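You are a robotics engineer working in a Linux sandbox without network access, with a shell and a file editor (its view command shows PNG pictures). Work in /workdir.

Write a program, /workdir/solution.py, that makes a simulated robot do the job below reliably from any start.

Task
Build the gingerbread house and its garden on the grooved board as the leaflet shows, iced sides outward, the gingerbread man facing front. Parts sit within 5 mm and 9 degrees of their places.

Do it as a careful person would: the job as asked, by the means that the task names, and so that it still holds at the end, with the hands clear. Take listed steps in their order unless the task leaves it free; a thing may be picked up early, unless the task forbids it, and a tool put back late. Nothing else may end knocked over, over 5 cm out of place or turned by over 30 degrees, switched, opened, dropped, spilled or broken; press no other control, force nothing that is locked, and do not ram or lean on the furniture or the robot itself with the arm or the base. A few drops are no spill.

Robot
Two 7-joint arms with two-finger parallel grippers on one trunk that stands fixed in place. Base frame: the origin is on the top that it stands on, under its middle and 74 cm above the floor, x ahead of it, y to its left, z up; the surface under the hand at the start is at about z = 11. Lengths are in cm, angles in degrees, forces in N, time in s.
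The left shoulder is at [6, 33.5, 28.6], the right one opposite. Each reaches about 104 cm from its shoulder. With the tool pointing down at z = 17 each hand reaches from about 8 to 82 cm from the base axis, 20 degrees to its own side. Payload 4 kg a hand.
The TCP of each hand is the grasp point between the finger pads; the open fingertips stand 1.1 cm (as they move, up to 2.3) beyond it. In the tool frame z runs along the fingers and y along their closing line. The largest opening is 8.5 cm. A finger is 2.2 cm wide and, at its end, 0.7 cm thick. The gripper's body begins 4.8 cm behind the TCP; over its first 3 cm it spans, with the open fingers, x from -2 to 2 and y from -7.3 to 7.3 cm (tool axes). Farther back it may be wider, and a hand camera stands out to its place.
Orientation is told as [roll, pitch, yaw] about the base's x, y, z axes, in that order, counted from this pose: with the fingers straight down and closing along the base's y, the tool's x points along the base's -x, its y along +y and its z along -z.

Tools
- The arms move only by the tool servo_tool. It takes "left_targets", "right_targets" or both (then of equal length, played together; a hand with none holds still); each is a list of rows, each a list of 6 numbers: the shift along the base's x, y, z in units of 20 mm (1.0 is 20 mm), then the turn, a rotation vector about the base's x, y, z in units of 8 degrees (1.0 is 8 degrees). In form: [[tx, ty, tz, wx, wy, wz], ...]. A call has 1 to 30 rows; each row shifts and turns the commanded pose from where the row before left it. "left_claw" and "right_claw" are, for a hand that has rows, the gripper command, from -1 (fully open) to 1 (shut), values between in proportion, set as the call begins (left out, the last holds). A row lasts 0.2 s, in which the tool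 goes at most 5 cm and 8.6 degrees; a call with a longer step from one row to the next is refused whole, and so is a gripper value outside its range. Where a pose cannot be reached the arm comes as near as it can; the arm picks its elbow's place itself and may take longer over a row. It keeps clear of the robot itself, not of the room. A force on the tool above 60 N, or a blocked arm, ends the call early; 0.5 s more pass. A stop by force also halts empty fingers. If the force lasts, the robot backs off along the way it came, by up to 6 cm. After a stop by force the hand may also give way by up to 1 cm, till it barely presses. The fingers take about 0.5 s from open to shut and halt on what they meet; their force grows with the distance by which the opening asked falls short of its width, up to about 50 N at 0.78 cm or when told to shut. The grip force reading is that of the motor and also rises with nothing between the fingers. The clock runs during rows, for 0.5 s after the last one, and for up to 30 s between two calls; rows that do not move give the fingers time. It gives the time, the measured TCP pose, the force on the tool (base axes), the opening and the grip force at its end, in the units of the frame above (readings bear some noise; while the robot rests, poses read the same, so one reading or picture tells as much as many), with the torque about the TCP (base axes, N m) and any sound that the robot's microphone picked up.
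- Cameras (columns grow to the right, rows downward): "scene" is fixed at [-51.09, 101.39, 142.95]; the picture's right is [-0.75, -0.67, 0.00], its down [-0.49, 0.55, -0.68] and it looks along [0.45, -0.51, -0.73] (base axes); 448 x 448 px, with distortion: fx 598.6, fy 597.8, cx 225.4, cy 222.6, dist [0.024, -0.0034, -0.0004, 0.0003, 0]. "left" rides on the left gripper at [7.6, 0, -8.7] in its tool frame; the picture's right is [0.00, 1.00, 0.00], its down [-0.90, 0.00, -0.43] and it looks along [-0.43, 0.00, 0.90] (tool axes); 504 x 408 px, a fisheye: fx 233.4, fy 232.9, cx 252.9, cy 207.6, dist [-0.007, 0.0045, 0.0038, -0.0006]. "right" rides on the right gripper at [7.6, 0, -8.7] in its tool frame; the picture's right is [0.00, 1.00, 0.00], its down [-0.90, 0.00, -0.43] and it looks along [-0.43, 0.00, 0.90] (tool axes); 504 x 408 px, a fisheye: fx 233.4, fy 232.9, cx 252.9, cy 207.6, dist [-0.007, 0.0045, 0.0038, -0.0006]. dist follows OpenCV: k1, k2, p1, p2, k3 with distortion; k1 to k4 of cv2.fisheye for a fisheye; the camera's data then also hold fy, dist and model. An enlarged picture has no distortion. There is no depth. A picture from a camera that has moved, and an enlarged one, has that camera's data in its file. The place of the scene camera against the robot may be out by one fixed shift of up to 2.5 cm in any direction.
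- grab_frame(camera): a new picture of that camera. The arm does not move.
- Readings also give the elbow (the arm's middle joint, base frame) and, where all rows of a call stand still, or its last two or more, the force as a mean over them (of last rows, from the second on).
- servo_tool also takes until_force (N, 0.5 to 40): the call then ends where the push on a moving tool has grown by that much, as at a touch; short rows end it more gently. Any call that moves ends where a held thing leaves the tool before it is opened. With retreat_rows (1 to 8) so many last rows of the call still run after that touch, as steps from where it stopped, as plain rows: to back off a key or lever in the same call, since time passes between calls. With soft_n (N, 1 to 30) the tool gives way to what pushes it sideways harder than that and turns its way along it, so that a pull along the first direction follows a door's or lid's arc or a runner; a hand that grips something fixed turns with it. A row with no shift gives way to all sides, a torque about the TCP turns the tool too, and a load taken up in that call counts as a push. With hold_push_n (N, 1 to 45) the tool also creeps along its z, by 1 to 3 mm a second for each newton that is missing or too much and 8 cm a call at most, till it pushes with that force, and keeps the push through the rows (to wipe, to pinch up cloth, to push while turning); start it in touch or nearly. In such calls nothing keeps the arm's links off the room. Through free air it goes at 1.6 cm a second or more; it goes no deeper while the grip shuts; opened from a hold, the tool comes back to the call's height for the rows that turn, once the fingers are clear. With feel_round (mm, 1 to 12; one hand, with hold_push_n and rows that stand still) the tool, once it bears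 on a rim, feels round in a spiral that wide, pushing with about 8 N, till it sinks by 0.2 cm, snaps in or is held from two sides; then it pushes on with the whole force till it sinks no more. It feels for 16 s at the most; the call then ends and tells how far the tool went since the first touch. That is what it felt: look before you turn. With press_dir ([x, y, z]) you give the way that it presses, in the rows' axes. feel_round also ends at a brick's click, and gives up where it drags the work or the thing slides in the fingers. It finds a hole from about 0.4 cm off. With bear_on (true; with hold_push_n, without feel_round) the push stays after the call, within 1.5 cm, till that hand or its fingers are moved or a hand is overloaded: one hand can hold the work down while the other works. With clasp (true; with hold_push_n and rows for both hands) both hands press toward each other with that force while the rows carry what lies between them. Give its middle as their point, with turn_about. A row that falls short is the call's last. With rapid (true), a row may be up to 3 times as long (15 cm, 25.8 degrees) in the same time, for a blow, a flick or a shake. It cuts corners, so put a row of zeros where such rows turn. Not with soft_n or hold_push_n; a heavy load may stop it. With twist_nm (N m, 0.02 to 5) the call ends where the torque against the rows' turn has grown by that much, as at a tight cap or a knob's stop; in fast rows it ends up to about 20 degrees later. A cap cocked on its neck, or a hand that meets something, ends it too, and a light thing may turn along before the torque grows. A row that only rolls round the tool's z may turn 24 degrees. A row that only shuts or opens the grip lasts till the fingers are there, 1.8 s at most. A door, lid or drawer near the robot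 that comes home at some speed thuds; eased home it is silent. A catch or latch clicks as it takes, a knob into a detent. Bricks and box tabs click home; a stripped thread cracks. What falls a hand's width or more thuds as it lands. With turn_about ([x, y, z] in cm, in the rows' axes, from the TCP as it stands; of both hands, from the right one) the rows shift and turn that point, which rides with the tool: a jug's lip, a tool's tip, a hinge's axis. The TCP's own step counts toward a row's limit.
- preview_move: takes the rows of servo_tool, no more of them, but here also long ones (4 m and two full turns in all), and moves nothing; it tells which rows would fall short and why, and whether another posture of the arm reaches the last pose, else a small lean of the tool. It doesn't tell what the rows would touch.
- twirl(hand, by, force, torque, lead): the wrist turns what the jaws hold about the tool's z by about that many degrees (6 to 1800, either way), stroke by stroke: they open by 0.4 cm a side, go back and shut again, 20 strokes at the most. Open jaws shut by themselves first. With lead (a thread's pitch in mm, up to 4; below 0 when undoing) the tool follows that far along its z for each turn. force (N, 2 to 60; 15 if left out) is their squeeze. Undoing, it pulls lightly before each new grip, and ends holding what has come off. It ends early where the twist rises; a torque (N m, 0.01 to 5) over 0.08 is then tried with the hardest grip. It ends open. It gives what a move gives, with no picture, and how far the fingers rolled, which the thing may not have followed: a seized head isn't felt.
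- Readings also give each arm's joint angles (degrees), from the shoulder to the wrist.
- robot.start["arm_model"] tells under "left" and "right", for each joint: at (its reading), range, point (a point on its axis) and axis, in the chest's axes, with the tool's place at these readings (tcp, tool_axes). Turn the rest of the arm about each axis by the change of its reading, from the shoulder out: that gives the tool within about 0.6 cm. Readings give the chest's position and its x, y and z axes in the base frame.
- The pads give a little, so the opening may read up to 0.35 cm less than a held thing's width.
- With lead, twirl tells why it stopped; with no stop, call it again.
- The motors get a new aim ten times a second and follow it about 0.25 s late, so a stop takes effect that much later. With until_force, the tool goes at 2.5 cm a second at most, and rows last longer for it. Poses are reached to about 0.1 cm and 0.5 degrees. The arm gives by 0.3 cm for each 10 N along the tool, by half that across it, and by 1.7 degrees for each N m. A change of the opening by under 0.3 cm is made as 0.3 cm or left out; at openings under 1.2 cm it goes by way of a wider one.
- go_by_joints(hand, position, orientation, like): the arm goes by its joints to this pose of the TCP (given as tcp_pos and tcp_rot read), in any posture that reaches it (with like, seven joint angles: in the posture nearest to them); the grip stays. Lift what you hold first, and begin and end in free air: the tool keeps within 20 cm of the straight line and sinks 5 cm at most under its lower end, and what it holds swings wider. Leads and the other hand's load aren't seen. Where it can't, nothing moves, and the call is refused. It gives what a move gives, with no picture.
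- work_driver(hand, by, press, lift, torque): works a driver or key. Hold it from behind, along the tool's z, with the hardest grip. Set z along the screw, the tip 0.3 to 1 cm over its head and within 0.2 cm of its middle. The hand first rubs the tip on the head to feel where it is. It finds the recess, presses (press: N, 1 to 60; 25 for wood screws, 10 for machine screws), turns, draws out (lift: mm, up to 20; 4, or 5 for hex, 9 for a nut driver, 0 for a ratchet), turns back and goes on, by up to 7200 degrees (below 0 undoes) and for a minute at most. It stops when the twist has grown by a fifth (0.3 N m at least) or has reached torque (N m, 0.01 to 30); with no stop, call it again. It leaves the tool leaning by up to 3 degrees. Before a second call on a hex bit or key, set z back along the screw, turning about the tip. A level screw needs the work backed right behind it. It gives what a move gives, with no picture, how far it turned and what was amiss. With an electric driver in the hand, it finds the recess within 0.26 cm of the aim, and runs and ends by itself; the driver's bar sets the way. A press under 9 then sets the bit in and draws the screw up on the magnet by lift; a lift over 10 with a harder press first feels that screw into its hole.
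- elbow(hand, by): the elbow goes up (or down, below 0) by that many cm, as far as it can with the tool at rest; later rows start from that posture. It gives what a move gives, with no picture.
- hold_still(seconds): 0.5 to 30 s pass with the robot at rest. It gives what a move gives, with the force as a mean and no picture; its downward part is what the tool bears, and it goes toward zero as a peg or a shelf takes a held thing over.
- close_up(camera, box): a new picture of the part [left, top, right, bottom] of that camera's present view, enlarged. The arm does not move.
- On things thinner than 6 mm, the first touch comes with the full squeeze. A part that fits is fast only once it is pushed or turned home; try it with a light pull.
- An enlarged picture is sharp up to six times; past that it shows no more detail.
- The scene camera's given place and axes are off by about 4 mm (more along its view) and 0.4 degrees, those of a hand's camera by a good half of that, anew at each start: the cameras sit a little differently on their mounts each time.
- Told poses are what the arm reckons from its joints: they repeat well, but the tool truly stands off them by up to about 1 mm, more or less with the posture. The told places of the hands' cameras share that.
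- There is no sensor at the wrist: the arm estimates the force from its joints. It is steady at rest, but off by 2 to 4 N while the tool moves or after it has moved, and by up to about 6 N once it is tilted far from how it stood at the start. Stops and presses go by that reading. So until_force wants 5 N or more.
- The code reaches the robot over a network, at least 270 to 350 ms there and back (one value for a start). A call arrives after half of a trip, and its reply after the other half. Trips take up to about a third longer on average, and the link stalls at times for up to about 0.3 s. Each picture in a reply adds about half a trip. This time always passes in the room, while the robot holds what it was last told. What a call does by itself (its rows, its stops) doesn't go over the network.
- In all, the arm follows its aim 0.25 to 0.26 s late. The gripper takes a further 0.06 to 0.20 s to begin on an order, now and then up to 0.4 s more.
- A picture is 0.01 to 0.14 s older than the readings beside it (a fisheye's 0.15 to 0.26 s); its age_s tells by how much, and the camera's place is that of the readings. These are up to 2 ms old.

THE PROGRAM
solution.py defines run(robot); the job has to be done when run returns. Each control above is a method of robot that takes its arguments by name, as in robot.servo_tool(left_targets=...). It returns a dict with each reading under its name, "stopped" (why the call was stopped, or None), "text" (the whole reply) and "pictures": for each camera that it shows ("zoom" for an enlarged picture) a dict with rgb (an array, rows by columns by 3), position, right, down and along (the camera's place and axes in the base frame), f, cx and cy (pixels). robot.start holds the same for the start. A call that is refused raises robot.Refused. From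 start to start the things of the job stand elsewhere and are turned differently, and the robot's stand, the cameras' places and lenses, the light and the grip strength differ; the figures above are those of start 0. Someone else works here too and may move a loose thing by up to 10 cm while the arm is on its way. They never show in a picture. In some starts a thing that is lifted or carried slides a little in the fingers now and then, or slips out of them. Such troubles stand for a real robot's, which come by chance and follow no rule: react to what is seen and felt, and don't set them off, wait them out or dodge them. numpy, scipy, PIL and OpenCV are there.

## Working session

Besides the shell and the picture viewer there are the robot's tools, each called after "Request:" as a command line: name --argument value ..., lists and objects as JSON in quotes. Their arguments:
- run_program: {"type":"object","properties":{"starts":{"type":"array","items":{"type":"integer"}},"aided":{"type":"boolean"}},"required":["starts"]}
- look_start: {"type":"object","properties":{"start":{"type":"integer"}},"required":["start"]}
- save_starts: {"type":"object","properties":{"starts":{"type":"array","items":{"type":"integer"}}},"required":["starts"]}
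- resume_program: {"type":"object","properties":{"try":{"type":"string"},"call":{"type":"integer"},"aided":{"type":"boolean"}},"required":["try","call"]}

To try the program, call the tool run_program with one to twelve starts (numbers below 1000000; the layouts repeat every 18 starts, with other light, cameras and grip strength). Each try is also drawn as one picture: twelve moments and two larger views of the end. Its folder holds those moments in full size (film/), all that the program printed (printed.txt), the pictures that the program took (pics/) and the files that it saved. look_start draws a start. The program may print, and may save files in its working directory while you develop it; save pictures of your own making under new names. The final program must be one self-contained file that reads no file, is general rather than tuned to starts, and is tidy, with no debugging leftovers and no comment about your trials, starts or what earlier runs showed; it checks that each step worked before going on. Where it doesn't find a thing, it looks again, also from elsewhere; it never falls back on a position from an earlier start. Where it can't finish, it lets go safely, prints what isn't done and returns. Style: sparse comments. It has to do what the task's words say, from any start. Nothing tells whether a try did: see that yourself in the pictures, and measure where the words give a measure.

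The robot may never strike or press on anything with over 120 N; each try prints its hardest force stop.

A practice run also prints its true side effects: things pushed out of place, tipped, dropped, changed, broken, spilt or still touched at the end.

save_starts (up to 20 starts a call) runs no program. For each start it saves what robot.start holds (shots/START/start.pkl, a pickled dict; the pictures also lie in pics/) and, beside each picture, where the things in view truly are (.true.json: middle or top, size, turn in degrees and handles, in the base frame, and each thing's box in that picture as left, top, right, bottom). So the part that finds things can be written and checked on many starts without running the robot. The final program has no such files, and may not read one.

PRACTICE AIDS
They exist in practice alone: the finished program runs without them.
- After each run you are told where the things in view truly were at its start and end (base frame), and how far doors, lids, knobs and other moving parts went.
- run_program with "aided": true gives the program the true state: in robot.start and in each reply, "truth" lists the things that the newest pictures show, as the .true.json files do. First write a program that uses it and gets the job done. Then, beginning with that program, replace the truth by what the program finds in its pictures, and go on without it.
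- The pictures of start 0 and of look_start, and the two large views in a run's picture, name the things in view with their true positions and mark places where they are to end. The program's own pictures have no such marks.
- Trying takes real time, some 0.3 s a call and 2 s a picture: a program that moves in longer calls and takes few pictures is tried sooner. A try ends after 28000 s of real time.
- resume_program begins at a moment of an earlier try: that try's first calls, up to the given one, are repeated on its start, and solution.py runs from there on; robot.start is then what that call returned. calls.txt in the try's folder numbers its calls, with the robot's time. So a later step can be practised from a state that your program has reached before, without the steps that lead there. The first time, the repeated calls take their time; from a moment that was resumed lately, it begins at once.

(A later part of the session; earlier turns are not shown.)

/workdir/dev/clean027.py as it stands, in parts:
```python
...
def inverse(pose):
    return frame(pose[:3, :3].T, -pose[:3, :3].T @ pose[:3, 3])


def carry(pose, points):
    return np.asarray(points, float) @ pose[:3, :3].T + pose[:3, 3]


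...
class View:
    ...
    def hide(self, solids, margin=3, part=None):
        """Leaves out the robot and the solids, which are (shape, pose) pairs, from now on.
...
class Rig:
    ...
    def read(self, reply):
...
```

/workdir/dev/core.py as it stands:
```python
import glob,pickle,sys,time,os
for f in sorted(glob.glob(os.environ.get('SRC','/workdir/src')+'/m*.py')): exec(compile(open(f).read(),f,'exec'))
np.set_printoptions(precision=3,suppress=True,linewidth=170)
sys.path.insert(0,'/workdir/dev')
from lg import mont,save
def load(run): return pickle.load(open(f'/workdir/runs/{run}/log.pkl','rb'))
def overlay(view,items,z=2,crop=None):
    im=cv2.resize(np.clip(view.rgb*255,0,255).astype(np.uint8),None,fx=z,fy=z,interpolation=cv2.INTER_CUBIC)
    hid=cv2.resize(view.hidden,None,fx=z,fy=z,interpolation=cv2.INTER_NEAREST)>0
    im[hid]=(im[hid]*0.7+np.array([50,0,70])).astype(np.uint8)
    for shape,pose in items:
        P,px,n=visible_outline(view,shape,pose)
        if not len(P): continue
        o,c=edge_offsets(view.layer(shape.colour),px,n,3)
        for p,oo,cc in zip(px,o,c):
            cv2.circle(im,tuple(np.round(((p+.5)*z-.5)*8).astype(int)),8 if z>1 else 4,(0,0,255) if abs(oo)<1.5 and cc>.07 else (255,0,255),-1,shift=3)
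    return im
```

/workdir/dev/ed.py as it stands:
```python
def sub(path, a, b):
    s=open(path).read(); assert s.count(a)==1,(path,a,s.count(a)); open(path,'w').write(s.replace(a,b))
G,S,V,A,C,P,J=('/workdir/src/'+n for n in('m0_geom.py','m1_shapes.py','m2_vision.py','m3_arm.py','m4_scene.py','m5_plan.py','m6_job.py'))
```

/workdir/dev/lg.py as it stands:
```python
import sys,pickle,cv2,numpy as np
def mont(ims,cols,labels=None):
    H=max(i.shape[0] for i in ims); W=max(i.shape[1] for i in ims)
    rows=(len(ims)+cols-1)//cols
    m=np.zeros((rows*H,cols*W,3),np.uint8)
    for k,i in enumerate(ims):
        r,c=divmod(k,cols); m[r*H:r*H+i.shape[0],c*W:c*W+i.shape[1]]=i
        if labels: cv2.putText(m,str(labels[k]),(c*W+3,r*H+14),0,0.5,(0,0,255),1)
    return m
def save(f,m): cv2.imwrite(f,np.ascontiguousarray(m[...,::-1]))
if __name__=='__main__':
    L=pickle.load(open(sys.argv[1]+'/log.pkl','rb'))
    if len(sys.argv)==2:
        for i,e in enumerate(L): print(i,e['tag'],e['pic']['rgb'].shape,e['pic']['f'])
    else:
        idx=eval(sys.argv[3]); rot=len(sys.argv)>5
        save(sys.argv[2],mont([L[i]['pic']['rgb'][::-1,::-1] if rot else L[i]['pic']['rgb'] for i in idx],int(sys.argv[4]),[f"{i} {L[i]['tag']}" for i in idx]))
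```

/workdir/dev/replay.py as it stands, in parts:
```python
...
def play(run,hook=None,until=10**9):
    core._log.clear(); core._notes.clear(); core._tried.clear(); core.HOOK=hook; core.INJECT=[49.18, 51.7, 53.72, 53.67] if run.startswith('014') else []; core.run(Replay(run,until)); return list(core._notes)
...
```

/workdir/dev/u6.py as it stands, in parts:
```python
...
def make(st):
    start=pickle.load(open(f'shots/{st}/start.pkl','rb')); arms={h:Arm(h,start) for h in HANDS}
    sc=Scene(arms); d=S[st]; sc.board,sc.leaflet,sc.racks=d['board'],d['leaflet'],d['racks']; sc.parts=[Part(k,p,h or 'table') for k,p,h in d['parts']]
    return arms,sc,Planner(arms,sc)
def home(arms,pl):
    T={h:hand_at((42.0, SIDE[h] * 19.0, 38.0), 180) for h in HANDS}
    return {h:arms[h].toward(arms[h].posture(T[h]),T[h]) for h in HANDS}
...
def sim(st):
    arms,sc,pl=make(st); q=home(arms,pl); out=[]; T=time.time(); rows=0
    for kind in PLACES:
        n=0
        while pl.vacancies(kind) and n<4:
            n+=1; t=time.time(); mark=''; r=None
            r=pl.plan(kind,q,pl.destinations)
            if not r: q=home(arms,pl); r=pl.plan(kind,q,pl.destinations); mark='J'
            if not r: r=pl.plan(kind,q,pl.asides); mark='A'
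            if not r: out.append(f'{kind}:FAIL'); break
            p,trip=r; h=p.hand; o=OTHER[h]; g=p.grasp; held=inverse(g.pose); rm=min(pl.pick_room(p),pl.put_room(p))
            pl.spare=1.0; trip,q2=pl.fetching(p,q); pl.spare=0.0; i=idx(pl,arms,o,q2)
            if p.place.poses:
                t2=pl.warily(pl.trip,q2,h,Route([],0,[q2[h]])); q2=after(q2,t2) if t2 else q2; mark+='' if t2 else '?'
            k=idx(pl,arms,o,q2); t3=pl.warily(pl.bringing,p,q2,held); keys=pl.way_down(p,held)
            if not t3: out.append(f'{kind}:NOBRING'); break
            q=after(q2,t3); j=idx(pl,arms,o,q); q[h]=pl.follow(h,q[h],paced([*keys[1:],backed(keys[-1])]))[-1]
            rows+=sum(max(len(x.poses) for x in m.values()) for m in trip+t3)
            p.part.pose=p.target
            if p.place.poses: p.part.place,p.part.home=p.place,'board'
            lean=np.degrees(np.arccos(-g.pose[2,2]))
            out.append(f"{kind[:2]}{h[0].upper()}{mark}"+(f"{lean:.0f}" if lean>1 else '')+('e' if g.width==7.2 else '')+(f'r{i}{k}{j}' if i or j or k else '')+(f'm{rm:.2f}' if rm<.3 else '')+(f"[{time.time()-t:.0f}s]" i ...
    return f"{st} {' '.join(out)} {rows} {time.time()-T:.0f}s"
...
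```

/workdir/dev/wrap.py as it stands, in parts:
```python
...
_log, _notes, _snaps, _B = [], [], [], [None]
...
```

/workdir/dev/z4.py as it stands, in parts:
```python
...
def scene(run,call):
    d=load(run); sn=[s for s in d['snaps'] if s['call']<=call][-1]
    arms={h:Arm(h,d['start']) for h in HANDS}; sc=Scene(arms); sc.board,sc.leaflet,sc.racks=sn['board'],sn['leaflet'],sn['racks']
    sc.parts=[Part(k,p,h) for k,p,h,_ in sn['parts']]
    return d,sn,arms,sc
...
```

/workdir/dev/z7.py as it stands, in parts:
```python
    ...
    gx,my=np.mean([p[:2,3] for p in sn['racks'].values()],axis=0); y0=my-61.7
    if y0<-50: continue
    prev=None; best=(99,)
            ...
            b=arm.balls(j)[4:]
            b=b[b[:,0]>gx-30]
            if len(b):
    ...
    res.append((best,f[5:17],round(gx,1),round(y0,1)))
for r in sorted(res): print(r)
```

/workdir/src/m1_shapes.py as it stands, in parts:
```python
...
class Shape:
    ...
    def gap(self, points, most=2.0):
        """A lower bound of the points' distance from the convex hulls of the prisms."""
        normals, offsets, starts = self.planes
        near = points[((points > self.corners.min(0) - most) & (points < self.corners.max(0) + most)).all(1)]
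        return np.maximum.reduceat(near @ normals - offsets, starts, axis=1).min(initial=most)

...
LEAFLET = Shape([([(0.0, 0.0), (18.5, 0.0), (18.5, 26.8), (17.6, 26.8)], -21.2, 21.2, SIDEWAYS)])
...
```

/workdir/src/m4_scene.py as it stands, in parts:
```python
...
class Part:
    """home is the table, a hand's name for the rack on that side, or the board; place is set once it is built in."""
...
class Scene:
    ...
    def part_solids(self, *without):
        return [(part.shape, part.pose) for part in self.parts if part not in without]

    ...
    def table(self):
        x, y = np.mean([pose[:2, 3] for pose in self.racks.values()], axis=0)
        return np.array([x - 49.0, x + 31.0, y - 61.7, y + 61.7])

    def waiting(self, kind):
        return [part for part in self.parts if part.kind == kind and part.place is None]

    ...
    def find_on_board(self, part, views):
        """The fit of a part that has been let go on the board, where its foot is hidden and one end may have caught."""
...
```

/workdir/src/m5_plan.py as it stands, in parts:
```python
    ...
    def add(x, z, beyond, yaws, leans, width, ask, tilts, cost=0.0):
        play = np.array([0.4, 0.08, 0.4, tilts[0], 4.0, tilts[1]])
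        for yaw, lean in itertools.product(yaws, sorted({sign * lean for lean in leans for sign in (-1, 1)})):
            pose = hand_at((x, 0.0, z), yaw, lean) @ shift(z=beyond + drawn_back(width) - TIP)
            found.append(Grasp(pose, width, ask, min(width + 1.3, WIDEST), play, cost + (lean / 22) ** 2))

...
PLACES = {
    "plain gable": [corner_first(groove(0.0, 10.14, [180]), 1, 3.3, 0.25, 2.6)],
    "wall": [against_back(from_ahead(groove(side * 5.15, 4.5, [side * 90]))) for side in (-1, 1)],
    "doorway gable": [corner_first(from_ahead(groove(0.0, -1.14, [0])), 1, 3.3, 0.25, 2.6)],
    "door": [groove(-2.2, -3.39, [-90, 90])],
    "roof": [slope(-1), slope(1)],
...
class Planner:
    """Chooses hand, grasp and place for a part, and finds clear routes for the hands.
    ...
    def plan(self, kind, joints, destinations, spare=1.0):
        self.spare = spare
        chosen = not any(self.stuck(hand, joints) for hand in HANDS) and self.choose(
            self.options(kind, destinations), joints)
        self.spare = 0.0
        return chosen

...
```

```bash
cd /workdir; cat runs/034_start12/printed.txt; grep -n "post" runs/034_start12/notes.txt | cut -c1-220 | tail -40
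```

```text
The door has to wait: there is no way to reach it.
The door has to wait: it is nowhere to be seen.
Not in place: door, post
placed 15
284:406 684s plan == post right g(0.0 -0.0 6.6) z(-0.00 0.00 -1.00) at (41 -40) to (2.7 -10.8) j(59 18 4 95 -2 67 -54)
288:415 706s DROPPED post (33 -45 0)
290:421 718s look_for post 1
291:424 724s fallen post 4 views 48/87 at (31.5 -45.6 0.4) z(0.74 0.66 0.08) T candy pos(-0.07 0.29 0.01) y2 t85 red (0.01 -0.05 -0.02 0.03)
292:424 724s look_for post 0
293:424 724s plan == post left g(0.0 -0.0 6.6) z(-0.00 0.00 -1.00) at (44 42) to (-2.7 -10.8) j(-11 -8 -0 120 -34 80 -66)
331:469 792s released post 37/63 (-0.12 0.04 -0.19)(-0.0 -0.1 0.1) sd(0.08 0.03 0.09) T candy pos(-0.00 0.03 0.24) y-61 t0
332:474 806s plan == post right g(-0.0 -1.9 5.7) z(0.00 0.82 -0.57) at (31 -46) to (51.9 9.0) j(19 10 -3 82 1 88 -22)
333:476 815s fallen post 1 views 24/31 at (32.5 -45.2 0.5) z(0.66 0.75 0.08) T candy pos(0.53 -0.49 0.01) y-5 t85 red (0.08)
336:481 831s plan == post right g(-0.0 -1.8 6.2) z(0.00 0.71 -0.71) at (32 -45) to (51.9 9.0) j(23 10 2 82 -0 88 -21)
337:483 836s fallen post 1 views 24/44 at (31.5 -45.5 0.4) z(0.74 0.67 0.08) T candy pos(-0.01 0.24 0.01) y2 t85 red (0.04)
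339:485 839s fallen post 1 views 32/36 at (31.7 -45.8 0.4) z(0.68 0.73 0.08) T candy pos(-0.07 0.24 0.01) y-3 t85 red (0.15)
346:496 862s plan == post right g(-0.0 -0.0 6.6) z(0.00 0.00 -1.00) at (46 -49) to (2.7 -10.8) j(22 59 34 79 7 76 -130)
362:520 902s released post 34/66 (0.08 0.07 -0.20)(-0.1 -0.2 -0.1) sd(0.09 0.09 0.13) T candy pos(-0.21 0.05 0.25) y112 t0
379:523 907s released post 39/83 (-0.07 -0.15 -0.03)(-0.9 0.1 0.0) sd(0.08 0.09 0.09) T candy pos(-0.12 0.13 0.08) y-61 t0
380:523 907s released post 21/70 (-0.04 0.11 -0.02)(0.6 -0.3 -0.0) sd(0.13 0.09 0.12) T candy pos(-0.15 -0.05 0.07) y112 t0
381:523 907s off post
418:581 1057s look_for post 0
419:581 1057s plan == post right g(0.0 0.0 6.6) z(-0.00 -0.00 -1.00) at (22 -1) to (2.7 -10.8) j(6 -10 7 121 -35 75 -74)
435:605 1093s released post 31/66 (-0.01 -0.07 -0.22)(0.1 0.0 -0.1) sd(0.05 0.13 0.14) T candy pos(-0.19 0.04 0.27) y-35 t0
452:608 1098s released post 44/84 (-0.07 -0.13 -0.02)(-0.8 0.1 0.1) sd(0.08 0.08 0.08) T candy pos(-0.12 0.11 0.07) y-61 t0
453:608 1098s released post 20/71 (0.09 -0.07 -0.02)(-0.6 0.2 -0.0) sd(0.13 0.09 0.13) T candy pos(-0.15 -0.07 0.07) y-35 t0
454:608 1098s off post
```

```bash
cd /workdir; python3 - <<'E'
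s=open('dev/u6.py').read()
if "mark='Z'" not in s:
    s=s.replace("            if not r: out.append(f'{kind}:FAIL'); break\n","            sp=1.0\n            if not r: r=pl.plan(kind,q,pl.destinations,0.0); mark='Z'; sp=0.0\n            if not r: r=pl.plan(kind,q,pl.asides,0.0); mark='ZA'\n            if not r: out.append(f'{kind}:FAIL'); break\n").replace("pl.spare=1.0; trip,q2","pl.spare=sp; trip,q2")
    open('dev/u6.py','w').write(s)
E
(python3 dev/u6.py "[7]" & SRC=dev/old027 python3 dev/u6.py "[7]"; wait); grep -h "plan == chimney" runs/02[0156]_start{25,43,61,79}/notes.txt runs/032_start7/notes.txt 2>/dev/null | cut -c1-200
```

```text
7 plR waL15r500 waRr400x-1.8 doL15r001 doRr401x0.4 roRr004 roL12r005 chimney:FAIL loL15 loLr501 upR8r400 upLA30r553 upL8r400 maLr500 feRJ15r200m0.19 feRA37e feR22r001x-2.6 poR15r400 poRA15r004@[ 46. -46.] poR 832 49s
7 plR waL15r500 waRr400x-1.8 doL15r001 doRr401x0.4 roRr004 roL12r005 chRA34@[ 46. -46.] chRr001 loL15 loLr501 upR8r501 upRA45 upL8r401 maLr401B feR22r401x2.6 feRA37e feL8r401 poR15 poRA15r004@[ 46. -46.] poR 925 54s
196 373s plan == chimney right g(-1.1 0.0 5.2) z(0.56 0.00 -0.83) at (5 -42) to (40.0 23.9) j(22 10 0 82 0 88 -21)
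207 399s plan == chimney right g(-0.0 0.0 5.1) z(0.00 0.00 -1.00) at (46 -46) to (0.0 7.5) j(-14 58 14 63 -12 94 3)
211 400s plan == chimney right g(-1.1 0.0 5.2) z(0.56 0.00 -0.83) at (5 -42) to (40.1 23.6) j(22 10 1 82 0 88 -21)
234 400s plan == chimney right g(-1.1 0.0 5.2) z(0.56 0.00 -0.83) at (5 -42) to (40.0 23.7) j(21 10 -0 82 0 88 -21)
251 434s plan == chimney right g(-0.0 0.0 5.1) z(0.00 0.00 -1.00) at (46 -46) to (-0.0 7.5) j(-14 58 15 63 -12 94 3)
215 373s plan == chimney right g(-1.1 0.0 5.2) z(0.56 0.00 -0.83) at (5 -42) to (40.0 23.5) j(23 10 2 82 -0 88 -21)
226 399s plan == chimney right g(-0.0 0.0 5.1) z(0.00 0.00 -1.00) at (46 -45) to (0.0 7.5) j(-14 58 15 63 -13 94 3)
```

```bash
cd /workdir; python3 - <<'E'
import re,glob,collections
d=collections.defaultdict(list)
for f in sorted(glob.glob('runs/0[23]*/notes.txt')):
    if f[5:8]<'025': continue
    for l in open(f):
        m=re.match(r'(\d+) \d+s released ([a-z ]+?) (\d+)/(\d+)',l)
        if m and int(m[4])>=20: d[m[2]].append((round(int(m[3])/int(m[4]),2),m[3]+'/'+m[4],f[5:16],m[1]))
for k,v in d.items(): print(k,len(v),sorted(v)[:7])
E
```

```text
plain g 83 [(0.74, '20/27', '034_start3/', '492'), (0.75, '18/24', '034_start12', '523'), (0.75, '21/28', '034_start5/', '490'), (0.76, '19/25', '034_start12', '608'), (0.8, '20/25', '034_start3/', '622'), (0.8, '20/25', '034_start9/', '508'), (0.81, '21/26', '034_start8/', '596')]
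wall 77 [(0.86, '119/138', '034_start3/', '97'), (0.87, '122/141', '026_start85', '129'), (0.88, '123/139', '031_start30', '97'), (0.88, '124/141', '034_start13', '97'), (0.92, '139/151', '025_start68', '104'), (0.94, '131/139', '026_start89', '99'), (0.94, '135/143', '034_start12', '69')]
doorway 44 [(0.63, '116/184', '034_start11', '127'), (0.7, '153/218', '025_start56', '127'), (0.74, '146/198', '026_start65', '127'), (0.75, '126/169', '031_start30', '127'), (0.75, '131/174', '034_start12', '127'), (0.76, '138/181', '026_start59', '127'), (0.77, '136/176', '026_start57', '127')]
door 56 [(0.69, '51/74', '033_start9/', '569'), (0.72, '53/74', '033_start9/', '497'), (0.73, '54/74', '033_start11', '553'), (0.75, '54/72', '033_start0/', '574'), (0.76, '56/74', '033_start11', '589'), (0.77, '46/60', '025_start64', '152'), (0.77, '65/84', '033_start11', '76')]
roof 170 [(0.61, '62/102', '026_start85', '207'), (0.76, '94/124', '034_start12', '206'), (0.78, '136/174', '026_start89', '463'), (0.79, '100/127', '026_start82', '189'), (0.8, '115/144', '026_start57', '189'), (0.8, '117/147', '034_start3/', '189'), (0.8, '139/174', '025_start70', '468')]
chimney 85 [(0.72, '43/60', '034_start3/', '492'), (0.75, '45/60', '026_start65', '220'), (0.75, '45/60', '034_start2/', '235'), (0.76, '44/58', '026_start78', '227'), (0.77, '46/60', '034_start4/', '260'), (0.78, '47/60', '034_start11', '208'), (0.78, '47/60', '034_start13', '217')]
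lower t 162 [(0.72, '122/170', '025_start70', '272'), (0.75, '89/119', '025_start60', '256'), (0.8, '113/141', '033_start0/', '172'), (0.8, '97/121', '026_start78', '256'), (0.81, '119/147', '034_start13', '267'), (0.81, '121/149', '034_start12', '248'), (0.81, '17/21', '031_start30', '453')]
upper t 185 [(0.57, '64/112', '025_start70', '468'), (0.58, '33/57', '026_start79', '574'), (0.59, '47/79', '034_start12', '608'), (0.61, '49/80', '034_start12', '523'), (0.63, '49/78', '026_start59', '461'), (0.64, '38/59', '025_start61', '593'), (0.65, '81/125', '034_start8/', '381')]
man 82 [(0.74, '56/76', '034_start12', '350'), (0.76, '51/67', '031_start30', '453'), (0.77, '41/53', '026_start89', '463'), (0.78, '49/63', '025_start54', '362'), (0.79, '52/66', '034_start10', '275'), (0.8, '51/64', '026_start69', '354'), (0.8, '56/70', '034_start10', '390')]
fence 194 [(0.76, '65/86', '026_start69', '463'), (0.79, '67/85', '031_start30', '453'), (0.8, '74/92', '034_start3/', '622'), (0.81, '67/83', '025_start67', '466'), (0.81, '67/83', '026_start85', '494'), (0.81, '70/86', '025_start56', '449'), (0.82, '69/84', '034_start13', '575')]
post 178 [(0.28, '20/71', '034_start12', '608'), (0.29, '8/28', '034_start3/', '492'), (0.3, '21/69', '025_start67', '466'), (0.3, '21/70', '034_start12', '523'), (0.32, '20/62', '026_start82', '460'), (0.35, '23/66', '034_start0/', '461'), (0.36, '24/67', '034_start8/', '596')]
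```

```bash
cd /workdir; diff dev/old027/m5_plan.py src/m5_plan.py; diff dev/old027/m1_shapes.py src/m1_shapes.py; diff dev/old027/m0_geom.py src/m0_geom.py;  diff dev/old027/m3_arm.py src/m3_arm.py
```

```text
18a19,27
> PINCHES = {
>     "door": (3.7, 0.22, 2.8, 2.72),
>     "lower tree": (5.9, 0.22, 3.8, 3.67),
>     "upper tree": (4.6, 0.22, 3.8, 3.67),
>     "man": (6.1, 0.22, 2.0, 1.93),
>     "fence": (2.6, 0.22, 7.2, 7.125),
>     "post": (5.1, 0.6, 1.68, 1.525),
>     "chimney": (3.0, 1.1, 3.8, 3.72),
> }
60a70,83
> @cache
> def pinches(kind):
>     """Ways to take a lying part by its edges and stand it up. The fingers' corners reach a depth past its middle."""
>     found = []
>     for yaw, lean, side in itertools.product((90, 270), (45, 55, 65, 75, 90), (-1, 1)) if kind in PINCHES else ():
>         z, depth, width, ask = PINCHES[kind]
>         pose = hand_at((0.0, 0.0, z + 0.2), yaw, side * lean)
>         down = np.sign(pose[1, 2])
>         pose = shift(y=down * depth) @ pose @ shift(-1.1 * down * np.sign(pose[1, 0]), 0.0, drawn_back(width) - TIP)
>         found.append(Grasp(pose, width, ask, min(width + 1.3, WIDEST), np.array([0.2, 0.08, 0.2, 2.0, 0.4, 2.0]),
>                            ROUGH + abs(lean - 55) / 20))
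>     return found
> 
> 
224,227c247,253
<         """Whether the arm stays over the table and off the mast."""
<         y0, y1 = self.scene.table()[2:]
<         x, y, _ = np.concatenate([self.arms[hand].balls(joints)[4:] for joints in trail[::2]]).T
<         return min(y.min() - y0 - 3.0, y1 + 11.0 - y.max(), np.hypot(x, y).min() - 8.0) > self.spare
---
>         """Whether the arm keeps off the table, the mast, the leaflet and the furniture beside the table."""
>         x0, _, y0, y1 = self.scene.table()
>         balls = np.concatenate([self.arms[hand].balls(joints)[4:] for joints in [*trail[::2], trail[-1]]])
>         x, y, z = balls.T
>         right = y0 + np.where(x > x0 + 20.0, 8.0, 3.0)
>         return min((y - right).min(), y1 + 11.0 - y.max(), z.min() - 9.0, np.hypot(x, y).min() - 8.0,
>                    LEAFLET.gap(carry(inverse(self.scene.leaflet), balls), 10.0) - 7.5) > self.spare
334d359
<         scene, solids = self.scene, self.scene.solids(part)
336,337c361,362
<             target = scene.racks[part.home] @ shift(z=0.4)
<             free = clearance(part.shape, target, scene.part_solids()) > 1.0
---
>             target = self.scene.racks[part.home] @ shift(z=0.4)
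>             free = clearance(part.shape, target, self.scene.part_solids()) > 1.0
339c364,370
<         x0, x1, y0, y1 = scene.table() + [8, -8, 8, -8]
---
>         spots = self.open_spots(hand, part)
>         sides = [laid(part.kind, 0.0)[1] @ turn("z", yaw) for yaw in (0, 180) if lies(part.pose)]
>         return spots + [(cost + 15.0, place, pose @ side) for cost, place, pose in spots for side in sides]
> 
>     def open_spots(self, hand, part):
>         solids = self.scene.solids(part)
>         x0, x1, y0, y1 = self.scene.table() + [8, -8, 8, -8]
344c375
<                 for cost, x, y in spots for yaw in range(0, 360, 45)] * (part.kind in LOOSE)
---
>                 for cost, x, y in spots for yaw in range(0, 360, 45)]
354c385
<             for grasp in grasps(kind):
---
>             for grasp in pinches(kind) if lies(part.pose) else grasps(kind):
72c72
<     def gap(self, points):
---
>     def gap(self, points, most=2.0):
75,76c75,76
<         near = points[((points > self.corners.min(0) - 2) & (points < self.corners.max(0) + 2)).all(1)]
<         return np.maximum.reduceat(near @ normals - offsets, starts, axis=1).min(initial=2.0)
---
>         near = points[((points > self.corners.min(0) - most) & (points < self.corners.max(0) + most)).all(1)]
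>         return np.maximum.reduceat(near @ normals - offsets, starts, axis=1).min(initial=most)
181c181
<     "roof": Shape([box(-4.35, 4.35, -7.5, 7.5, 0.0, THICK), rod(1.05, THICK, 2.3)], "biscuit"),
---
>     "roof": Shape([box(-4.17, 4.17, -7.45, 7.45, 0.0, 0.65), rod(1.05, 0.65, 2.3)], "biscuit"),
191c191
<     "roof": Slab(slot(0, 0, 8.7, 15.0), THICK, "biscuit"),
---
>     "roof": Slab(slot(0, 0, 8.35, 14.9), 0.65, "biscuit"),
194a195,212
> BUTTONS = [(0.0, -0.4, 3.4), (0.0, -0.4, 4.3)]
> 
> 
> def lies(pose):
>     return pose[2, 2] < 0.5
> 
> 
> @cache
> def laid(kind, floor):
>     """The outline of a part that lies face up on a floor, and the part's pose in that outline's frame."""
>     shape = SHAPES[kind]
>     ring, half, tilt = shape.parts[0][0], shape.corners[:, 1].max(), -90.0
>     if kind == "roof":
>         return Slab(ring, floor + THICK, shape.colour), shift(z=floor)
>     if kind == "post":
>         ring, half, tilt = mirrored([(0.45, 1.4), (0.45, 4.0), (0.84, 4.8), (0.84, 5.4), (0.55, 6.15)]), 0.45, -85.6
>     return (Slab(np.subtract(ring, (0.0, shape.middle[2])), floor + 2 * half, shape.colour),
>             shift(0.0, -shape.middle[2], floor + half) @ turn("x", tilt))
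```

```bash
cd /workdir; cat > dev/z8.py <<'E'
from u6 import *
arms,sc,pl=make(7); q=home(arms,pl)
for kind in list(PLACES)[:5]:
    for place,part in zip(PLACES[kind],sc.waiting(kind)):
        part.pose,part.place,part.home=sc.board@place.poses[0],place,'board'
orig=Planner.links_clear
def lc(self,hand,trail):
    r=orig(self,hand,trail)
    x0,_,y0,y1=self.scene.table()
    balls=np.concatenate([self.arms[hand].balls(j)[4:] for j in [*trail[::2],trail[-1]]]); x,y,z=balls.T
    if not r: print(hand,'y',round(y.min()-y0,1),'yl',round(y1+11-y.max(),1),'z',round(z.min(),1),'mast',round(np.hypot(x,y).min(),1),'leaf',round(LEAFLET.gap(carry(inverse(self.scene.leaflet),balls),10.0),1))
    return r
Planner.links_clear=lc
for sp in (1.0,0.0):
    r=pl.plan('chimney',q,pl.asides,sp); print(sp,r and (r[0].hand,r[0].grasp.cost,r[0].target[:3,3]))
E
python3 dev/z8.py | sort | uniq -c | sort -rn | head -20
```

```text
      3 right y 3.9 yl 87.8 z 30.9 mast 33.5 leaf 10.0
      3 right y 3.5 yl 87.8 z 30.9 mast 33.5 leaf 10.0
      2 right y 4.0 yl 87.8 z 30.9 mast 33.5 leaf 10.0
      2 right y 3.7 yl 87.8 z 30.9 mast 33.5 leaf 10.0
      2 right y 3.4 yl 87.8 z 30.9 mast 33.0 leaf 10.0
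      2 right y 2.8 yl 87.8 z 30.9 mast 33.5 leaf 10.0
      2 right y 2.6 yl 87.8 z 30.9 mast 33.5 leaf 10.0
      2 right y 2.4 yl 87.8 z 30.9 mast 33.5 leaf 10.0
      2 right y 0.0 yl 87.8 z 30.9 mast 33.5 leaf 10.0
      2 right y -4.2 yl 87.8 z 30.9 mast 33.5 leaf 10.0
      2 right y -1.9 yl 87.8 z 30.9 mast 33.5 leaf 10.0
      1 1.0 None
      1 0.0 None
```

```bash
cd /workdir; sed -i 's/    if y0<-50: continue/    pass/; s/for r in sorted(res): print(r)/for r in sorted(res)[:25]: print(r)/' dev/z7.py; python3 dev/z7.py | sed 's/np.float64//g'; sed 's/b=b\[b\[:,0\]>gx-30\]/b=b[(b[:,0]>gx-29)\&(b[:,2]>50)]/' dev/z7.py > dev/z9.py; echo; python3 dev/z9.py | sed 's/np.float64//g' | head -12
```

```text
(((3.7), (-9.9), (34.3), 342), '026_start79/', (28.5), (-65.6))
(((3.8), (-10.2), (34.3), 369), '025_start61/', (28.6), (-65.6))
(((3.9), (-10.2), (34.4), 297), '020_start32/', (28.5), (-65.8))
(((4.0), (-10.4), (34.3), 315), '020_start25/', (28.4), (-65.7))
(((4.0), (-10.4), (34.3), 322), '026_start86/', (28.6), (-65.7))
(((4.0), (-9.9), (34.3), 318), '021_start50/', (28.5), (-65.7))
(((5.7), (-1.4), (47.1), 174), '020_start24/', (33.5), (-60.7))
(((5.9), (-25.3), (65.2), 464), '033_start11/', (43.5), (-55.7))
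(((6.2), (-6.0), (36.7), 184), '021_start28/', (38.5), (-60.7))
(((6.3), (-5.9), (47.1), 171), '025_start64/', (38.4), (-60.7))
(((6.4), (-9.4), (41.9), 171), '021_start29/', (43.6), (-55.6))
(((6.4), (3.3), (61.8), 483), '033_start9/l', (43.6), (-50.7))
(((6.4), (3.4), (61.9), 531), '034_start8/l', (43.6), (-50.6))
(((6.5), (-6.0), (41.9), 173), '026_start82/', (38.5), (-60.7))
(((6.6), (-9.7), (36.7), 174), '026_start65/', (43.5), (-55.7))
(((6.6), (3.6), (36.7), 168), '025_start68/', (28.5), (-65.7))
(((6.6), (3.7), (61.9), 598), '034_start3/l', (43.4), (-50.7))
(((6.6), (8.5), (61.8), 335), '033_start2/l', (38.5), (-50.7))
(((6.7), (-9.6), (36.3), 176), '034_start11/', (43.5), (-55.7))
(((6.8), (-11.1), (64.3), 166), '021_start33/', (38.5), (-45.8))
(((7.0), (-10.7), (64.2), 158), '026_start69/', (38.4), (-45.7))
(((7.1), (-18.1), (65.9), 486), '034_start1/l', (43.5), (-40.8))
(((7.2), (-3.8), (45.6), 171), '026_start57/', (43.4), (-50.7))
(((7.2), (-0.1), (36.7), 178), '031_start302', (38.5), (-50.6))
(((7.3), (-27.7), (42.9), 143), '020_start34/', (43.5), (-70.7))

(((4.0), (-18.5), (59.3), 220), '026_start79/', (28.5), (-65.6))
(((4.2), (-18.7), (59.4), 201), '020_start25/', (28.4), (-65.7))
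(((4.2), (-18.7), (59.4), 245), '025_start61/', (28.6), (-65.6))
(((5.9), (-25.3), (65.2), 464), '033_start11/', (43.5), (-55.7))
(((6.4), (3.3), (61.8), 483), '033_start9/l', (43.6), (-50.7))
(((6.4), (3.4), (61.9), 531), '034_start8/l', (43.6), (-50.6))
(((6.6), (3.7), (61.9), 598), '034_start3/l', (43.4), (-50.7))
(((6.6), (8.5), (61.8), 335), '033_start2/l', (38.5), (-50.7))
(((6.8), (-11.1), (64.3), 166), '021_start33/', (38.5), (-45.8))
(((7.0), (-10.7), (64.2), 158), '026_start69/', (38.4), (-45.7))
(((7.1), (-18.1), (65.9), 486), '034_start1/l', (43.5), (-40.8))
(((7.3), (-9.9), (51.5), 467), '026_start85/', (38.5), (-65.8))
```

```bash
cd /workdir/dev; python3 - <<'E'
from ed import *
sub(P,"np.where(x > x0 + 20.0, 8.0, 3.0)","np.where((x > x0 + 20.0) & (z > 62.5), 8.0, 3.0)")
E
cd ..; python3 dev/u6.py "[7,14,1,15,6,13]"
```

```text
7 plR waL15r500 waRr400x-1.8 doL15r001 doRr401x0.4 roRr004 roL12r005 chRA34@[ 46. -46.] chRr001 loL15 loLr501 upR8r501 upRA45 upL8r401 maLr401B feR22r401x2.6 feRA37e feL8r401 poR15 poRA15r004@[ 46. -46.] poR 925 50s
14 plRr001 waL15r500 waRr500x-1.8 doL15r001 doRr401x0.4 roR20 roL27 chRr001 loL15 loR37r001 upR8r400 upRA45 upL8r400 maLr500 feRJ15r401x2.6 feRA37e feL8r401 poR15 poL 798 49s
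1 plR8 waR waL15x-1.0 doL doLx0.4 roL12 roR27 chR15 loR loL15 upR upL8 maR feR15 feL45[8s]x-2.6 poR poL15 672 32s
15 plR waR waL15x-1.0 doL doLx0.4 roR12 roL27 chR loR loL15 upR8 upL8 maR feR15 feL30r001 poR poL15 670 21s
6 plR waR15 waL22 doL8r001 doL15x0.4 roR12 roL27 chR45 loRJ15 loL15 upL8r400 upR8r500 maR feR15r400 feL15r400[9s]x1.4 poR poL 775 33s
13 plR waR8 waL15x-1.0 doLr001 doL8x0.4 roRr003 roL20r004 chR loL15 loR15 upL8 upL8r501 maR feL30r001 feL15r501 poL poR15 762 26s
```

```bash
cd /workdir; cat dev/replay.py; cat dev/wrap.py | head -120; cat src/m2_vision.py | sed -n 95,220p
```

```text
import core
from core import *
import json,os
exec(compile(open(os.environ.get('SRC','/workdir/dev')+'/wrap.py').read(),'wrap','exec'),core.__dict__)
def rundir(run): return glob.glob(f'/workdir/runs/{run}' if '_' in run and run[0].isdigit() and 'start' in run else f'/workdir/runs/{run}*')[0]
class Stop(Exception): pass
class Replay:
    replay=True
    class Refused(Exception): pass
    def __init__(s,run,until=10**9):
        s.dir=rundir(run); d=pickle.load(open(s.dir+'/log.pkl','rb')); s.log,s.snaps,s.start=d['log'],d['snaps'],d['start']; s.i=0; s.until=until
        files=sorted(f for f in os.listdir(s.dir+'/pics') if f.endswith('png') and not f.startswith('000')); files.sort(key=lambda f:int(f.split('_')[0]))
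        s.files={}; k=0
        for i,(n,_,r) in enumerate(s.log):
            if n in('grab_frame','close_up') and 'refused' not in r: s.files[i]=files[k]; k+=1
        for c,p in s.start['pictures'].items(): p['rgb']=cv2.imread(f'{s.dir}/pics/000_{c}.png')[...,::-1]
    def reply(s,i):
        r=dict(s.log[i][2])
        if i in s.files: r['pictures']={c:dict(p,rgb=cv2.imread(f'{s.dir}/pics/{s.files[i]}')[...,::-1]) for c,p in r['pictures'].items()}
        return r
    def __getattr__(s,name):
        def call(**k):
            if s.i>=min(len(s.log),s.until): raise core._Done()
            if s.log[s.i][0]!=name: print('diverged at',s.i,name,s.log[s.i][0]); raise core._Done()
            s.i+=1; r=s.reply(s.i-1)
            if 'refused' in r: raise s.Refused(r['refused'])
            return r
        return call
def play(run,hook=None,until=10**9):
    core._log.clear(); core._notes.clear(); core._tried.clear(); core.HOOK=hook; core.INJECT=[49.18, 51.7, 53.72, 53.67] if run.startswith('014') else []; core.run(Replay(run,until)); return list(core._notes)
if __name__=='__main__':
    # replay.py run tags calls_from calls_to
    run,tags=sys.argv[1],sys.argv[2].split(','); lo,hi=int(sys.argv[3]),int(sys.argv[4]); ims=[]; names=[]
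    def hook(tag,*a):
        if tag in tags and len(core._log)>=lo and (not os.environ.get('K') or getattr(a[0],'part',a[0]).kind in os.environ['K'].split(',')) and len(ims)<16:
            if tag=='register': items=[(a[1],BOARD,a[2].pose)]
            else: items=[(v,getattr(a[0],'part',a[0]).shape,a[2].pose) for v in a[1]]
            for v,sh,pose in items:
                im=overlay(v,[(sh,pose)],2); px=v.project(carry(pose,sh.corners))*2; c=(px.min(0)+px.max(0))/2; h=min(np.ptp(px,axis=0).max()/2+25,400)
                im=cv2.getRectSubPix(im,(int(2*h),int(2*h)),tuple(map(float,c))); ims.append(cv2.resize(im,(400,400),interpolation=cv2.INTER_AREA)); names.append(f'{len(core._log)} {tag}')
    n=play(run,hook,hi)
    if len(sys.argv)>5: print('\n'.join(x for x in n if int(x.split()[0])>=lo))
    if ims: save('dev/a.png',mont(ims,4,names))


# ================= development wrapper
import pickle as _pk, time as _tm, traceback as _tb
LIMIT = 99
def wrap(degrees): return (degrees + 180.0) % 360.0 - 180.0
_log, _notes, _snaps, _B = [], [], [], [None]
class _Done(Exception): pass
class _Rec:
    def __init__(s, robot): s._r, s.start, s.Refused = robot, robot.start, robot.Refused
    def __getattr__(s, name):
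        def call(**k):
            try: r = getattr(s._r, name)(**k)
            except s._r.Refused as e:
                _log.append((name, k, dict(refused=str(e)))); raise
            q = dict(r); q['pictures'] = {c: {a: b for a, b in p.items() if a != 'rgb'} for c, p in r.get('pictures', {}).items()}
            _log.append((name, k, q)); return r
        return call
def _f(v, n=2): return '(' + ' '.join(f'{x:.{n}f}' for x in np.ravel(v)) + ')'
def _d(a, b):
    d = difference(a, b); return _f(d[:3]) + _f(np.degrees(d[3:]), 1)
def _truth(shape, pose):
    for n, k, r in _log[::-1]:
        if r.get('truth'):
            c = carry(pose, shape.middle); t = min(r['truth'], key=lambda t: np.linalg.norm(c - t['centre']))
            return f" T {t['name'][:9]}{_f(_B[0].scene.board[:3,:3].T @ (t['centre'] - c), 2)} y{wrap(t['yaw']-heading(pose)):.0f} t{t['tilt']}" if np.linalg.norm(c - t['centre']) < 3 else ''
    return ''
def _force(h): return _f(next(r for n, k, r in _log[::-1] if h + '_wrist_force' in r)[h + '_wrist_force'], 1)
def report(tag, *a):
    b = _B[0]; rig = b.rig; s = ''
    if tag == 'plan':
        p = a[0]; s = f"== {p.part.kind} {p.hand} g{_f(p.grasp.pose[:3,3],1)} z{_f(p.grasp.pose[:3,2])} at {_f(p.part.pose[:2,3],0)} to {_f((inverse(b.scene.board)@p.target)[:2,3],1)} j{_f(rig.joints[p.hand],0)}"
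    elif tag in ('again', 'near'): s = _d(a[1], a[0].pose) + _truth(a[0].shape, a[0].pose)
    elif tag == 'down': return HOOK and HOOK(tag, *a)
    elif tag == 'sighted': s = f"{a[2].found}/{a[2].expected}"
    elif tag == 'fallen': s = a[0] + f" {len(a[1])} views " + (f"{a[2].found}/{a[2].expected} at {_f(a[2].pose[:3,3],1)} z{_f(a[2].pose[:3,2])}{_truth(SHAPES[a[0]], a[2].pose)} red {_f([sample(v.layer('red'), v.project(carry(a[2].pose, [BUTTONS]))).min() for v in a[1]])}" if a[2] else 'none')
    elif tag == 'grip': s = f"{rig.opening[a[0]]:.2f} {rig.squeeze[a[0]]:.1f}N F{_force(a[0])} {rig.stopped or ''}"
    elif tag == 'register': s = f"{a[0]} {a[2].found}/{a[2].expected} {_d(b.scene.board, a[2].pose)}"
    elif tag in ('inspect', 'hover', 'probe', 'released', 'verify'):
        p, views, seen, ref = a[:4]
        if tag == 'released': p = Plan('left', p, None, None, None); s = p.part.kind[:7] + ' '
        s += f"{seen.found}/{seen.expected} {_d(ref, seen.pose)} sd{_f(np.sqrt(np.diag(seen.covariance))[:3])}{_truth(p.part.shape, seen.pose)}" + (f" g{rig.opening[p.hand]:.2f}/{rig.squeeze[p.hand]:.1f}" if p.grasp else '')
        if tag == 'hover': s += f" L{a[4].found}"
        if tag == 'probe': s += f" RISE {a[4]:.2f} dF {a[5]:.1f}"
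    elif tag == 'felt': s = f'{a[0]} {a[1]:.1f}' + (' MISS' if a[1] > 2.3 else '')
    elif tag == 'steer':
        p, goal, held = a; s = _d(goal @ held, rig.tools[p.hand] @ held) + f" F{_force(p.hand)} {rig.stopped or ''}"
    else: s = ' '.join(map(str, a))
    if _log and _log[-1][2].get('heard'): s += f" HEARD {_log[-1][2]['heard']}"
    t = next((r['time_s'] for n, k, r in _log[::-1] if 'time_s' in r), 0)
    _notes.append(f'{len(_log)} {t:.0f}s {tag} {s}')
    if HOOK: HOOK(tag, *a)
HOOK = None
_init, _fetch, _run = Builder.__init__, Builder.choose, run
def _init2(s, robot): _B[0] = s; _init(s, robot)
def _fetch2(s, kind):
    sc = s.scene
    if sum(p.place is not None for p in sc.parts) >= LIMIT: raise _Done()
    _snaps.append(dict(call=len(_log), board=sc.board, leaflet=sc.leaflet, racks=dict(sc.racks), mounts=s.rig.mounts, kind=kind,
        parts=[(p.kind, p.pose, p.home, None if p.place is None else [x is p.place for x in PLACES[p.kind]].index(True)) for p in sc.parts]))
    return _fetch(s, kind)
Builder.__init__, Builder.choose = _init2, _fetch2
INJECT, _tried, _off, _insert, _hover = [], set(), [None], Builder.feel_in, Planner.hover
def _insert2(s):
    key = round(s.rig.robot.start['left_tcp_pos'][0], 2)
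    if key in INJECT and s.plan.place.probes and id(s.plan.place) not in _tried:
        rng = np.random.default_rng(len(_tried) + int(key * 100)); _tried.add(id(s.plan.place))
        d = np.zeros(3); d[1 if s.plan.part.kind in ('wall', 'plain gable', 'doorway gable') or rng.random() < .6 else 0] = rng.choice([-1, 1]) * rng.choice([.15, .2, .3])
        report('inject', d); _off[0] = s.plan.target[:3, :3] @ d
    try: return _insert(s)
    finally: _off[0] = None
def _hover2(s, *a): return _hover(s, *a) if _off[0] is None else shift(*_off[0]) @ _hover(s, *a)
Builder.feel_in, Planner.hover = _insert2, _hover2
SKIP = ()
_complete = Builder.complete
def _complete2(s, kind):
    if kind in SKIP: return
    return _complete(s, kind)
Builder.complete = _complete2
def run(robot):
    try: _run(_Rec(robot))
    except _Done: pass
    except Exception: print(_tb.format_exc()[-700:])
    finally:
        print('placed', sum(p.place is not None for p in _B[0].scene.parts))
        if type(robot).__name__ != 'Replay':
            _pk.dump(dict(log=_log, snaps=_snaps, start={k: ({c: {a: b for a, b in p.items() if a != 'rgb'} for c, p in v.items()} if k == 'pictures' else v) for k, v in robot.start.items()}), open('log.pkl', 'wb'))
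            open('notes.txt', 'w').write('\n'.join(_notes) + '\n')


def edge_offsets(image, pixels, normal, reach):
    """How far along each normal the image falls most steeply, and by how much."""
    steps = np.arange(-np.ceil(reach) - 2, np.ceil(reach) + 2.1, 0.5)
    profile = sample(image, pixels[:, None] + steps[None, :, None] * normal[:, None])
    fall, steps = profile[:, :-6] - profile[:, 6:], steps[3:-3]
    best = np.argmax(fall * np.exp(-0.35 * (steps / reach) ** 2), axis=1)
    rows, inner = np.arange(len(best)), np.clip(best, 1, len(steps) - 2)
    before, peak, after = (fall[rows, inner + k] for k in (-1, 0, 1))
    fraction = np.clip(0.5 * (before - after) / np.minimum(before - 2 * peak + after, -1e-6), -1.5, 1.5)
    return steps[inner] + 0.5 * fraction, np.where(best == inner, peak, 0.0)


Fit = namedtuple("Fit", "pose expected found share covariance")


def merit(seen):
    return seen.found - 0.5 * (seen.expected - seen.found)


def fit(shape, pose, views, doubt, reaches, axes=np.eye(4), prior=None, floor=-1.0):
    """Fits the shape's outline to the views' edges, which are sought within each of the reaches in turn.

    doubt is that of the prior pose, in cm and degrees along the axes, which are a pose in the shape's frame.
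    Blur makes edges swell, so each view's swell is fitted too.
    """
    def moved(six):
        return pose @ axes @ nudge(six) @ inverse(axes)

    prior = pose if prior is None else prior
    stiffness = 1.0 / np.r_[doubt[:3], np.radians(doubt[3:]), np.full(len(views), 0.3)]
    swell = np.zeros(len(views))
    for reach in reaches:
        matches = []
        for index, view in enumerate(views):
            points, pixels, normal = visible_outline(view, shape, pose, floor)
            if len(points):
                width = max(2.0, reach * view.scale(carry(pose, shape.middle)))
                offset, contrast = edge_offsets(view.layer(shape.colour), pixels, normal, width)
                weight = np.clip((contrast - 0.04) / 0.1, 0.0, 1.0)
                matches.append((index, points, normal, (pixels * normal).sum(1) + offset, weight, width))
        for _ in range(4):
            rows, errors = [np.diag(stiffness)], [-stiffness * np.r_[difference(prior @ axes, pose @ axes), swell]]
            probes = [pose] + [moved(1e-4 * axis) for axis in np.eye(6)]
            expected = found = 0
            for index, points, normal, goal, weight, width in matches:
                values = (views[index].project(np.array([carry(probe, points) for probe in probes])) * normal).sum(2)
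                error = goal - values[0] - swell[index]
                trust = np.sqrt(weight) / (1 + (error / max(0.8, 0.3 * width)) ** 2) / 1.5
                slopes = np.c_[(values[1:] - values[0]).T / 1e-4, np.eye(len(views))[[index] * len(points)]]
                rows.append(slopes * trust[:, None])
                errors.append(error * trust)
                expected += len(points)
                found += int(((np.abs(error) < max(1.2, 0.6 * width)) & (weight > 0.3)).sum())
            system = np.vstack(rows)
            covariance = np.linalg.inv(system.T @ system)
            step = covariance @ system.T @ np.concatenate(errors)
            pose, swell = moved(step[:6]), swell + step[6:]
    return Fit(pose, expected, found, found / max(expected, 1), covariance[:6, :6])


def search(slab, views, region, yaws, count=1, cell=0.4):
    """The best level poses for the slab's top in a region (x0, x1, y0, y1), as (contrast, pose) pairs."""
    border = np.ceil(slab.radius + np.abs(slab.middle[:2]).max())
    xs, ys = (np.arange(low - border, high + border, cell) for low, high in np.reshape(region, (2, 2)))
    grid = np.stack(np.meshgrid(xs, ys, slab.rims[0, 2], indexing="ij"), -1)[:, :, 0]
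    total, weight = np.zeros((2, *grid.shape[:2]), np.float32)
    for view in views:
        pixels = view.project(grid)
        share = view.free(pixels) * view.scale(grid) ** 2
        total += share * sample(view.layer(slab.colour), pixels)
        weight += share
    seen = np.float32(weight > 0)
    image = total / np.maximum(weight, 1e-6)
    half = int(border / cell)
    scores = []
    for yaw in yaws:
        means = []
        for depth in (-0.55, 0.45):
            cells = np.round(carry(turn("z", yaw), slab.rims[:, :3] + depth * slab.rims[:, 6:]) / cell).astype(int)
            kernel = np.zeros((2 * half + 1, 2 * half + 1), np.float32)
            np.add.at(kernel, (cells[:, 0] + half, cells[:, 1] + half), 1 / len(cells))
            means.append([cv2.filter2D(layer, -1, kernel)[half:-half, half:-half] for layer in (image, seen)])
        (inside, inner), (outside, outer) = means
        contrast = inside / np.maximum(inner, 1e-3) - outside / np.maximum(outer, 1e-3)
        scores.append(contrast * np.clip(2 * np.minimum(inner, outer) - 0.6, 0.0, 1.0))
    best, which = np.max(scores, axis=0), np.argmax(scores, axis=0)
    found = []
    for _ in range(count):
        i, j = np.unravel_index(np.argmax(best), best.shape)
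        found.append((best[i, j], shift(xs[i + half], ys[j + half]) @ turn("z", yaws[which[i, j]])))
        cv2.circle(best, (int(j), int(i)), int(0.7 * slab.radius / cell), -1.0, -1)
    return found


def seam(view):
    """Where the dark line between the shut fingers is, in the camera's frame."""
    across = np.linspace(-1.0, 1.0, 101)
    grid = np.stack(np.meshgrid(1.1, across, np.linspace(-0.9, 0.9, 25), indexing="ij"), -1)[0]
    profile = sample(view.layer("white"), view.project(carry(view.tool, grid))).mean(1)
    dip = np.minimum(profile[:-20], profile[20:]) - profile[10:-10]
    weight = np.maximum(dip - 0.5 * dip.max(), 1e-9)
    return carry(inverse(view.pose) @ view.tool, (1.1, np.average(across[10:-10], weights=weight), 0.0))


def calibrate(views, seams, board):
    """The cameras' true mounts and the board's pose, from each hand's views of the board and its fingers' seam."""
    sightings = []
    for index, hand in enumerate(HANDS):
        for view in views[hand]:
            seen = fit(BOARD, board, [view], [1, 1, 1, 1, 1, 2], [1.0, 0.6, 0.4, 0.25, 0.2])
            if seen.found > 100 and seen.share > 0.6:
                noise = seen.covariance + np.diag(np.repeat([0.04, 0.0015], 3) ** 2)
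                weights = np.linalg.inv(np.linalg.cholesky(noise))
                sightings.append((index, view.tool, inverse(view.pose) @ seen.pose, weights))
    doubt = np.r_[np.tile(np.repeat([0.2, 0.005], 3), 2), 2.0, 2.0, 0.03, 0.0007, 0.0007, 0.1]

    def errors(x):
        *mounts, place = (base @ nudge(six) for base, six in zip((MOUNT, MOUNT, board), x.reshape(3, 6)))
        off_middle = [carry(mount, point)[1] / 0.01 for mount, point in zip(mounts, seams)]
        return np.concatenate([weights @ difference(place, tool @ mounts[index] @ seen)
                               for index, tool, seen, weights in sightings] + [off_middle, x / doubt])

    solution = least_squares(errors, np.zeros(18), x_scale=doubt).x.reshape(3, 6)
    return {hand: MOUNT @ nudge(six) for hand, six in zip(HANDS, solution)}, level(board @ nudge(solution[2]))
```

```bash
cd /workdir; ls dev/old*/ -d; cat > dev/z10.py <<'E'
import replay, core
from core import *
from multiprocessing import Pool
def one(run):
    out=[]; done=set()
    def hook(tag,*a):
        if tag=='released' and len(core._log) not in done:
            done.add(len(core._log)); b=core._B[0]; sc=b.scene
            if not any(p.place and p.kind=='chimney' for p in sc.parts): return
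            for place in core.PLACES['post']:
                there=any(p.place is place for p in sc.parts)
                if not there:
                    part=core.Part('post',sc.board@place.poses[0],'board'); part.place=place
                    s=sc.find_on_board(part,a[1])
                    if s.expected>=20: out.append((round(s.share,2),s.found,s.expected,len(core._log)))
            for v in a[1]: v.hide(sc.part_solids(a[0]),part=a[0])
    try: replay.play(run,hook)
    except Exception as e: out.append(repr(e))
    return run,sorted(out,reverse=True)[:6],len(out)
with Pool(2) as P:
    for r in P.imap(one,sys.argv[1:]): print(r,flush=True)
E
ls runs | grep ^026; SRC=dev/old026 timeout 550 python3 dev/z10.py 026_start82 026_start65 026_start69 026_start85
```

```text
dev/old013/
dev/old014/
dev/old019/
dev/old020/
dev/old021/
dev/old025/
dev/old026/
dev/old027/
dev/old032/
dev/old034/
026_start57
026_start59
026_start62
026_start63
026_start65
026_start69
026_start78
026_start79
026_start82
026_start85
026_start86
026_start89Traceback (most recent call last):
  File "/workdir/dev/z10.py", line 1, in <module>
    import replay, core
  File "/workdir/dev/replay.py", line 4, in <module>
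    exec(compile(open(os.environ.get('SRC','/workdir/dev')+'/wrap.py').read(),'wrap','exec'),core.__dict__)
                 ~~~~^^^^^^^^^^^^^^^^^^^^^^^^^^^^^^^^^^^^^^^^^^^^^^^^^
FileNotFoundError: [Errno 2] No such file or directory: 'dev/old026/wrap.py'
```

```bash
cd /workdir; ls dev/old026 dev/old025; cp dev/wrap.py dev/old026/wrap.py; SRC=dev/old026 timeout 570 python3 dev/z10.py 026_start82 026_start65
```

```text
dev/old025:
m0_geom.py
m1_shapes.py
m2_vision.py
m3_arm.py
m4_scene.py
m5_plan.py
m6_job.py

dev/old026:
m0_geom.py
m1_shapes.py
m2_vision.py
m3_arm.py
m4_scene.py
m5_plan.py
m6_job.py
('026_start82', ["FileNotFoundError(2, 'No such file or directory')"], 1)
('026_start65', ["FileNotFoundError(2, 'No such file or directory')"], 1)
```

```bash
cd /workdir; ls runs/026_start82; sed -i 's/except Exception as e: out.append(repr(e))/except Exception as e: import traceback; out.append(traceback.format_exc()[-400:])/' dev/z10.py; SRC=/workdir/dev/old026 timeout 570 python3 dev/z10.py 026_start82 026_start65
```

```text
calls.txt
film.png
log.pkl
notes.txt
printed.txt
solution.py
('026_start82', ['                                  ~~~~~~^^^^^^^^^^^\n  File "/workdir/dev/replay.py", line 12, in __init__\n    files=sorted(f for f in os.listdir(s.dir+\'/pics\') if f.endswith(\'png\') and not f.startswith(\'000\')); files.sort(key=lambda f:int(f.split(\'_\')[0]))\n                            ~~~~~~~~~~^^^^^^^^^^^^^^^\nFileNotFoundError: [Errno 2] No such file or directory: \'/workdir/runs/026_start82/pics\'\n'], 1)
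('026_start65', ['                                  ~~~~~~^^^^^^^^^^^\n  File "/workdir/dev/replay.py", line 12, in __init__\n    files=sorted(f for f in os.listdir(s.dir+\'/pics\') if f.endswith(\'png\') and not f.startswith(\'000\')); files.sort(key=lambda f:int(f.split(\'_\')[0]))\n                            ~~~~~~~~~~^^^^^^^^^^^^^^^\nFileNotFoundError: [Errno 2] No such file or directory: \'/workdir/runs/026_start65/pics\'\n'], 1)
```

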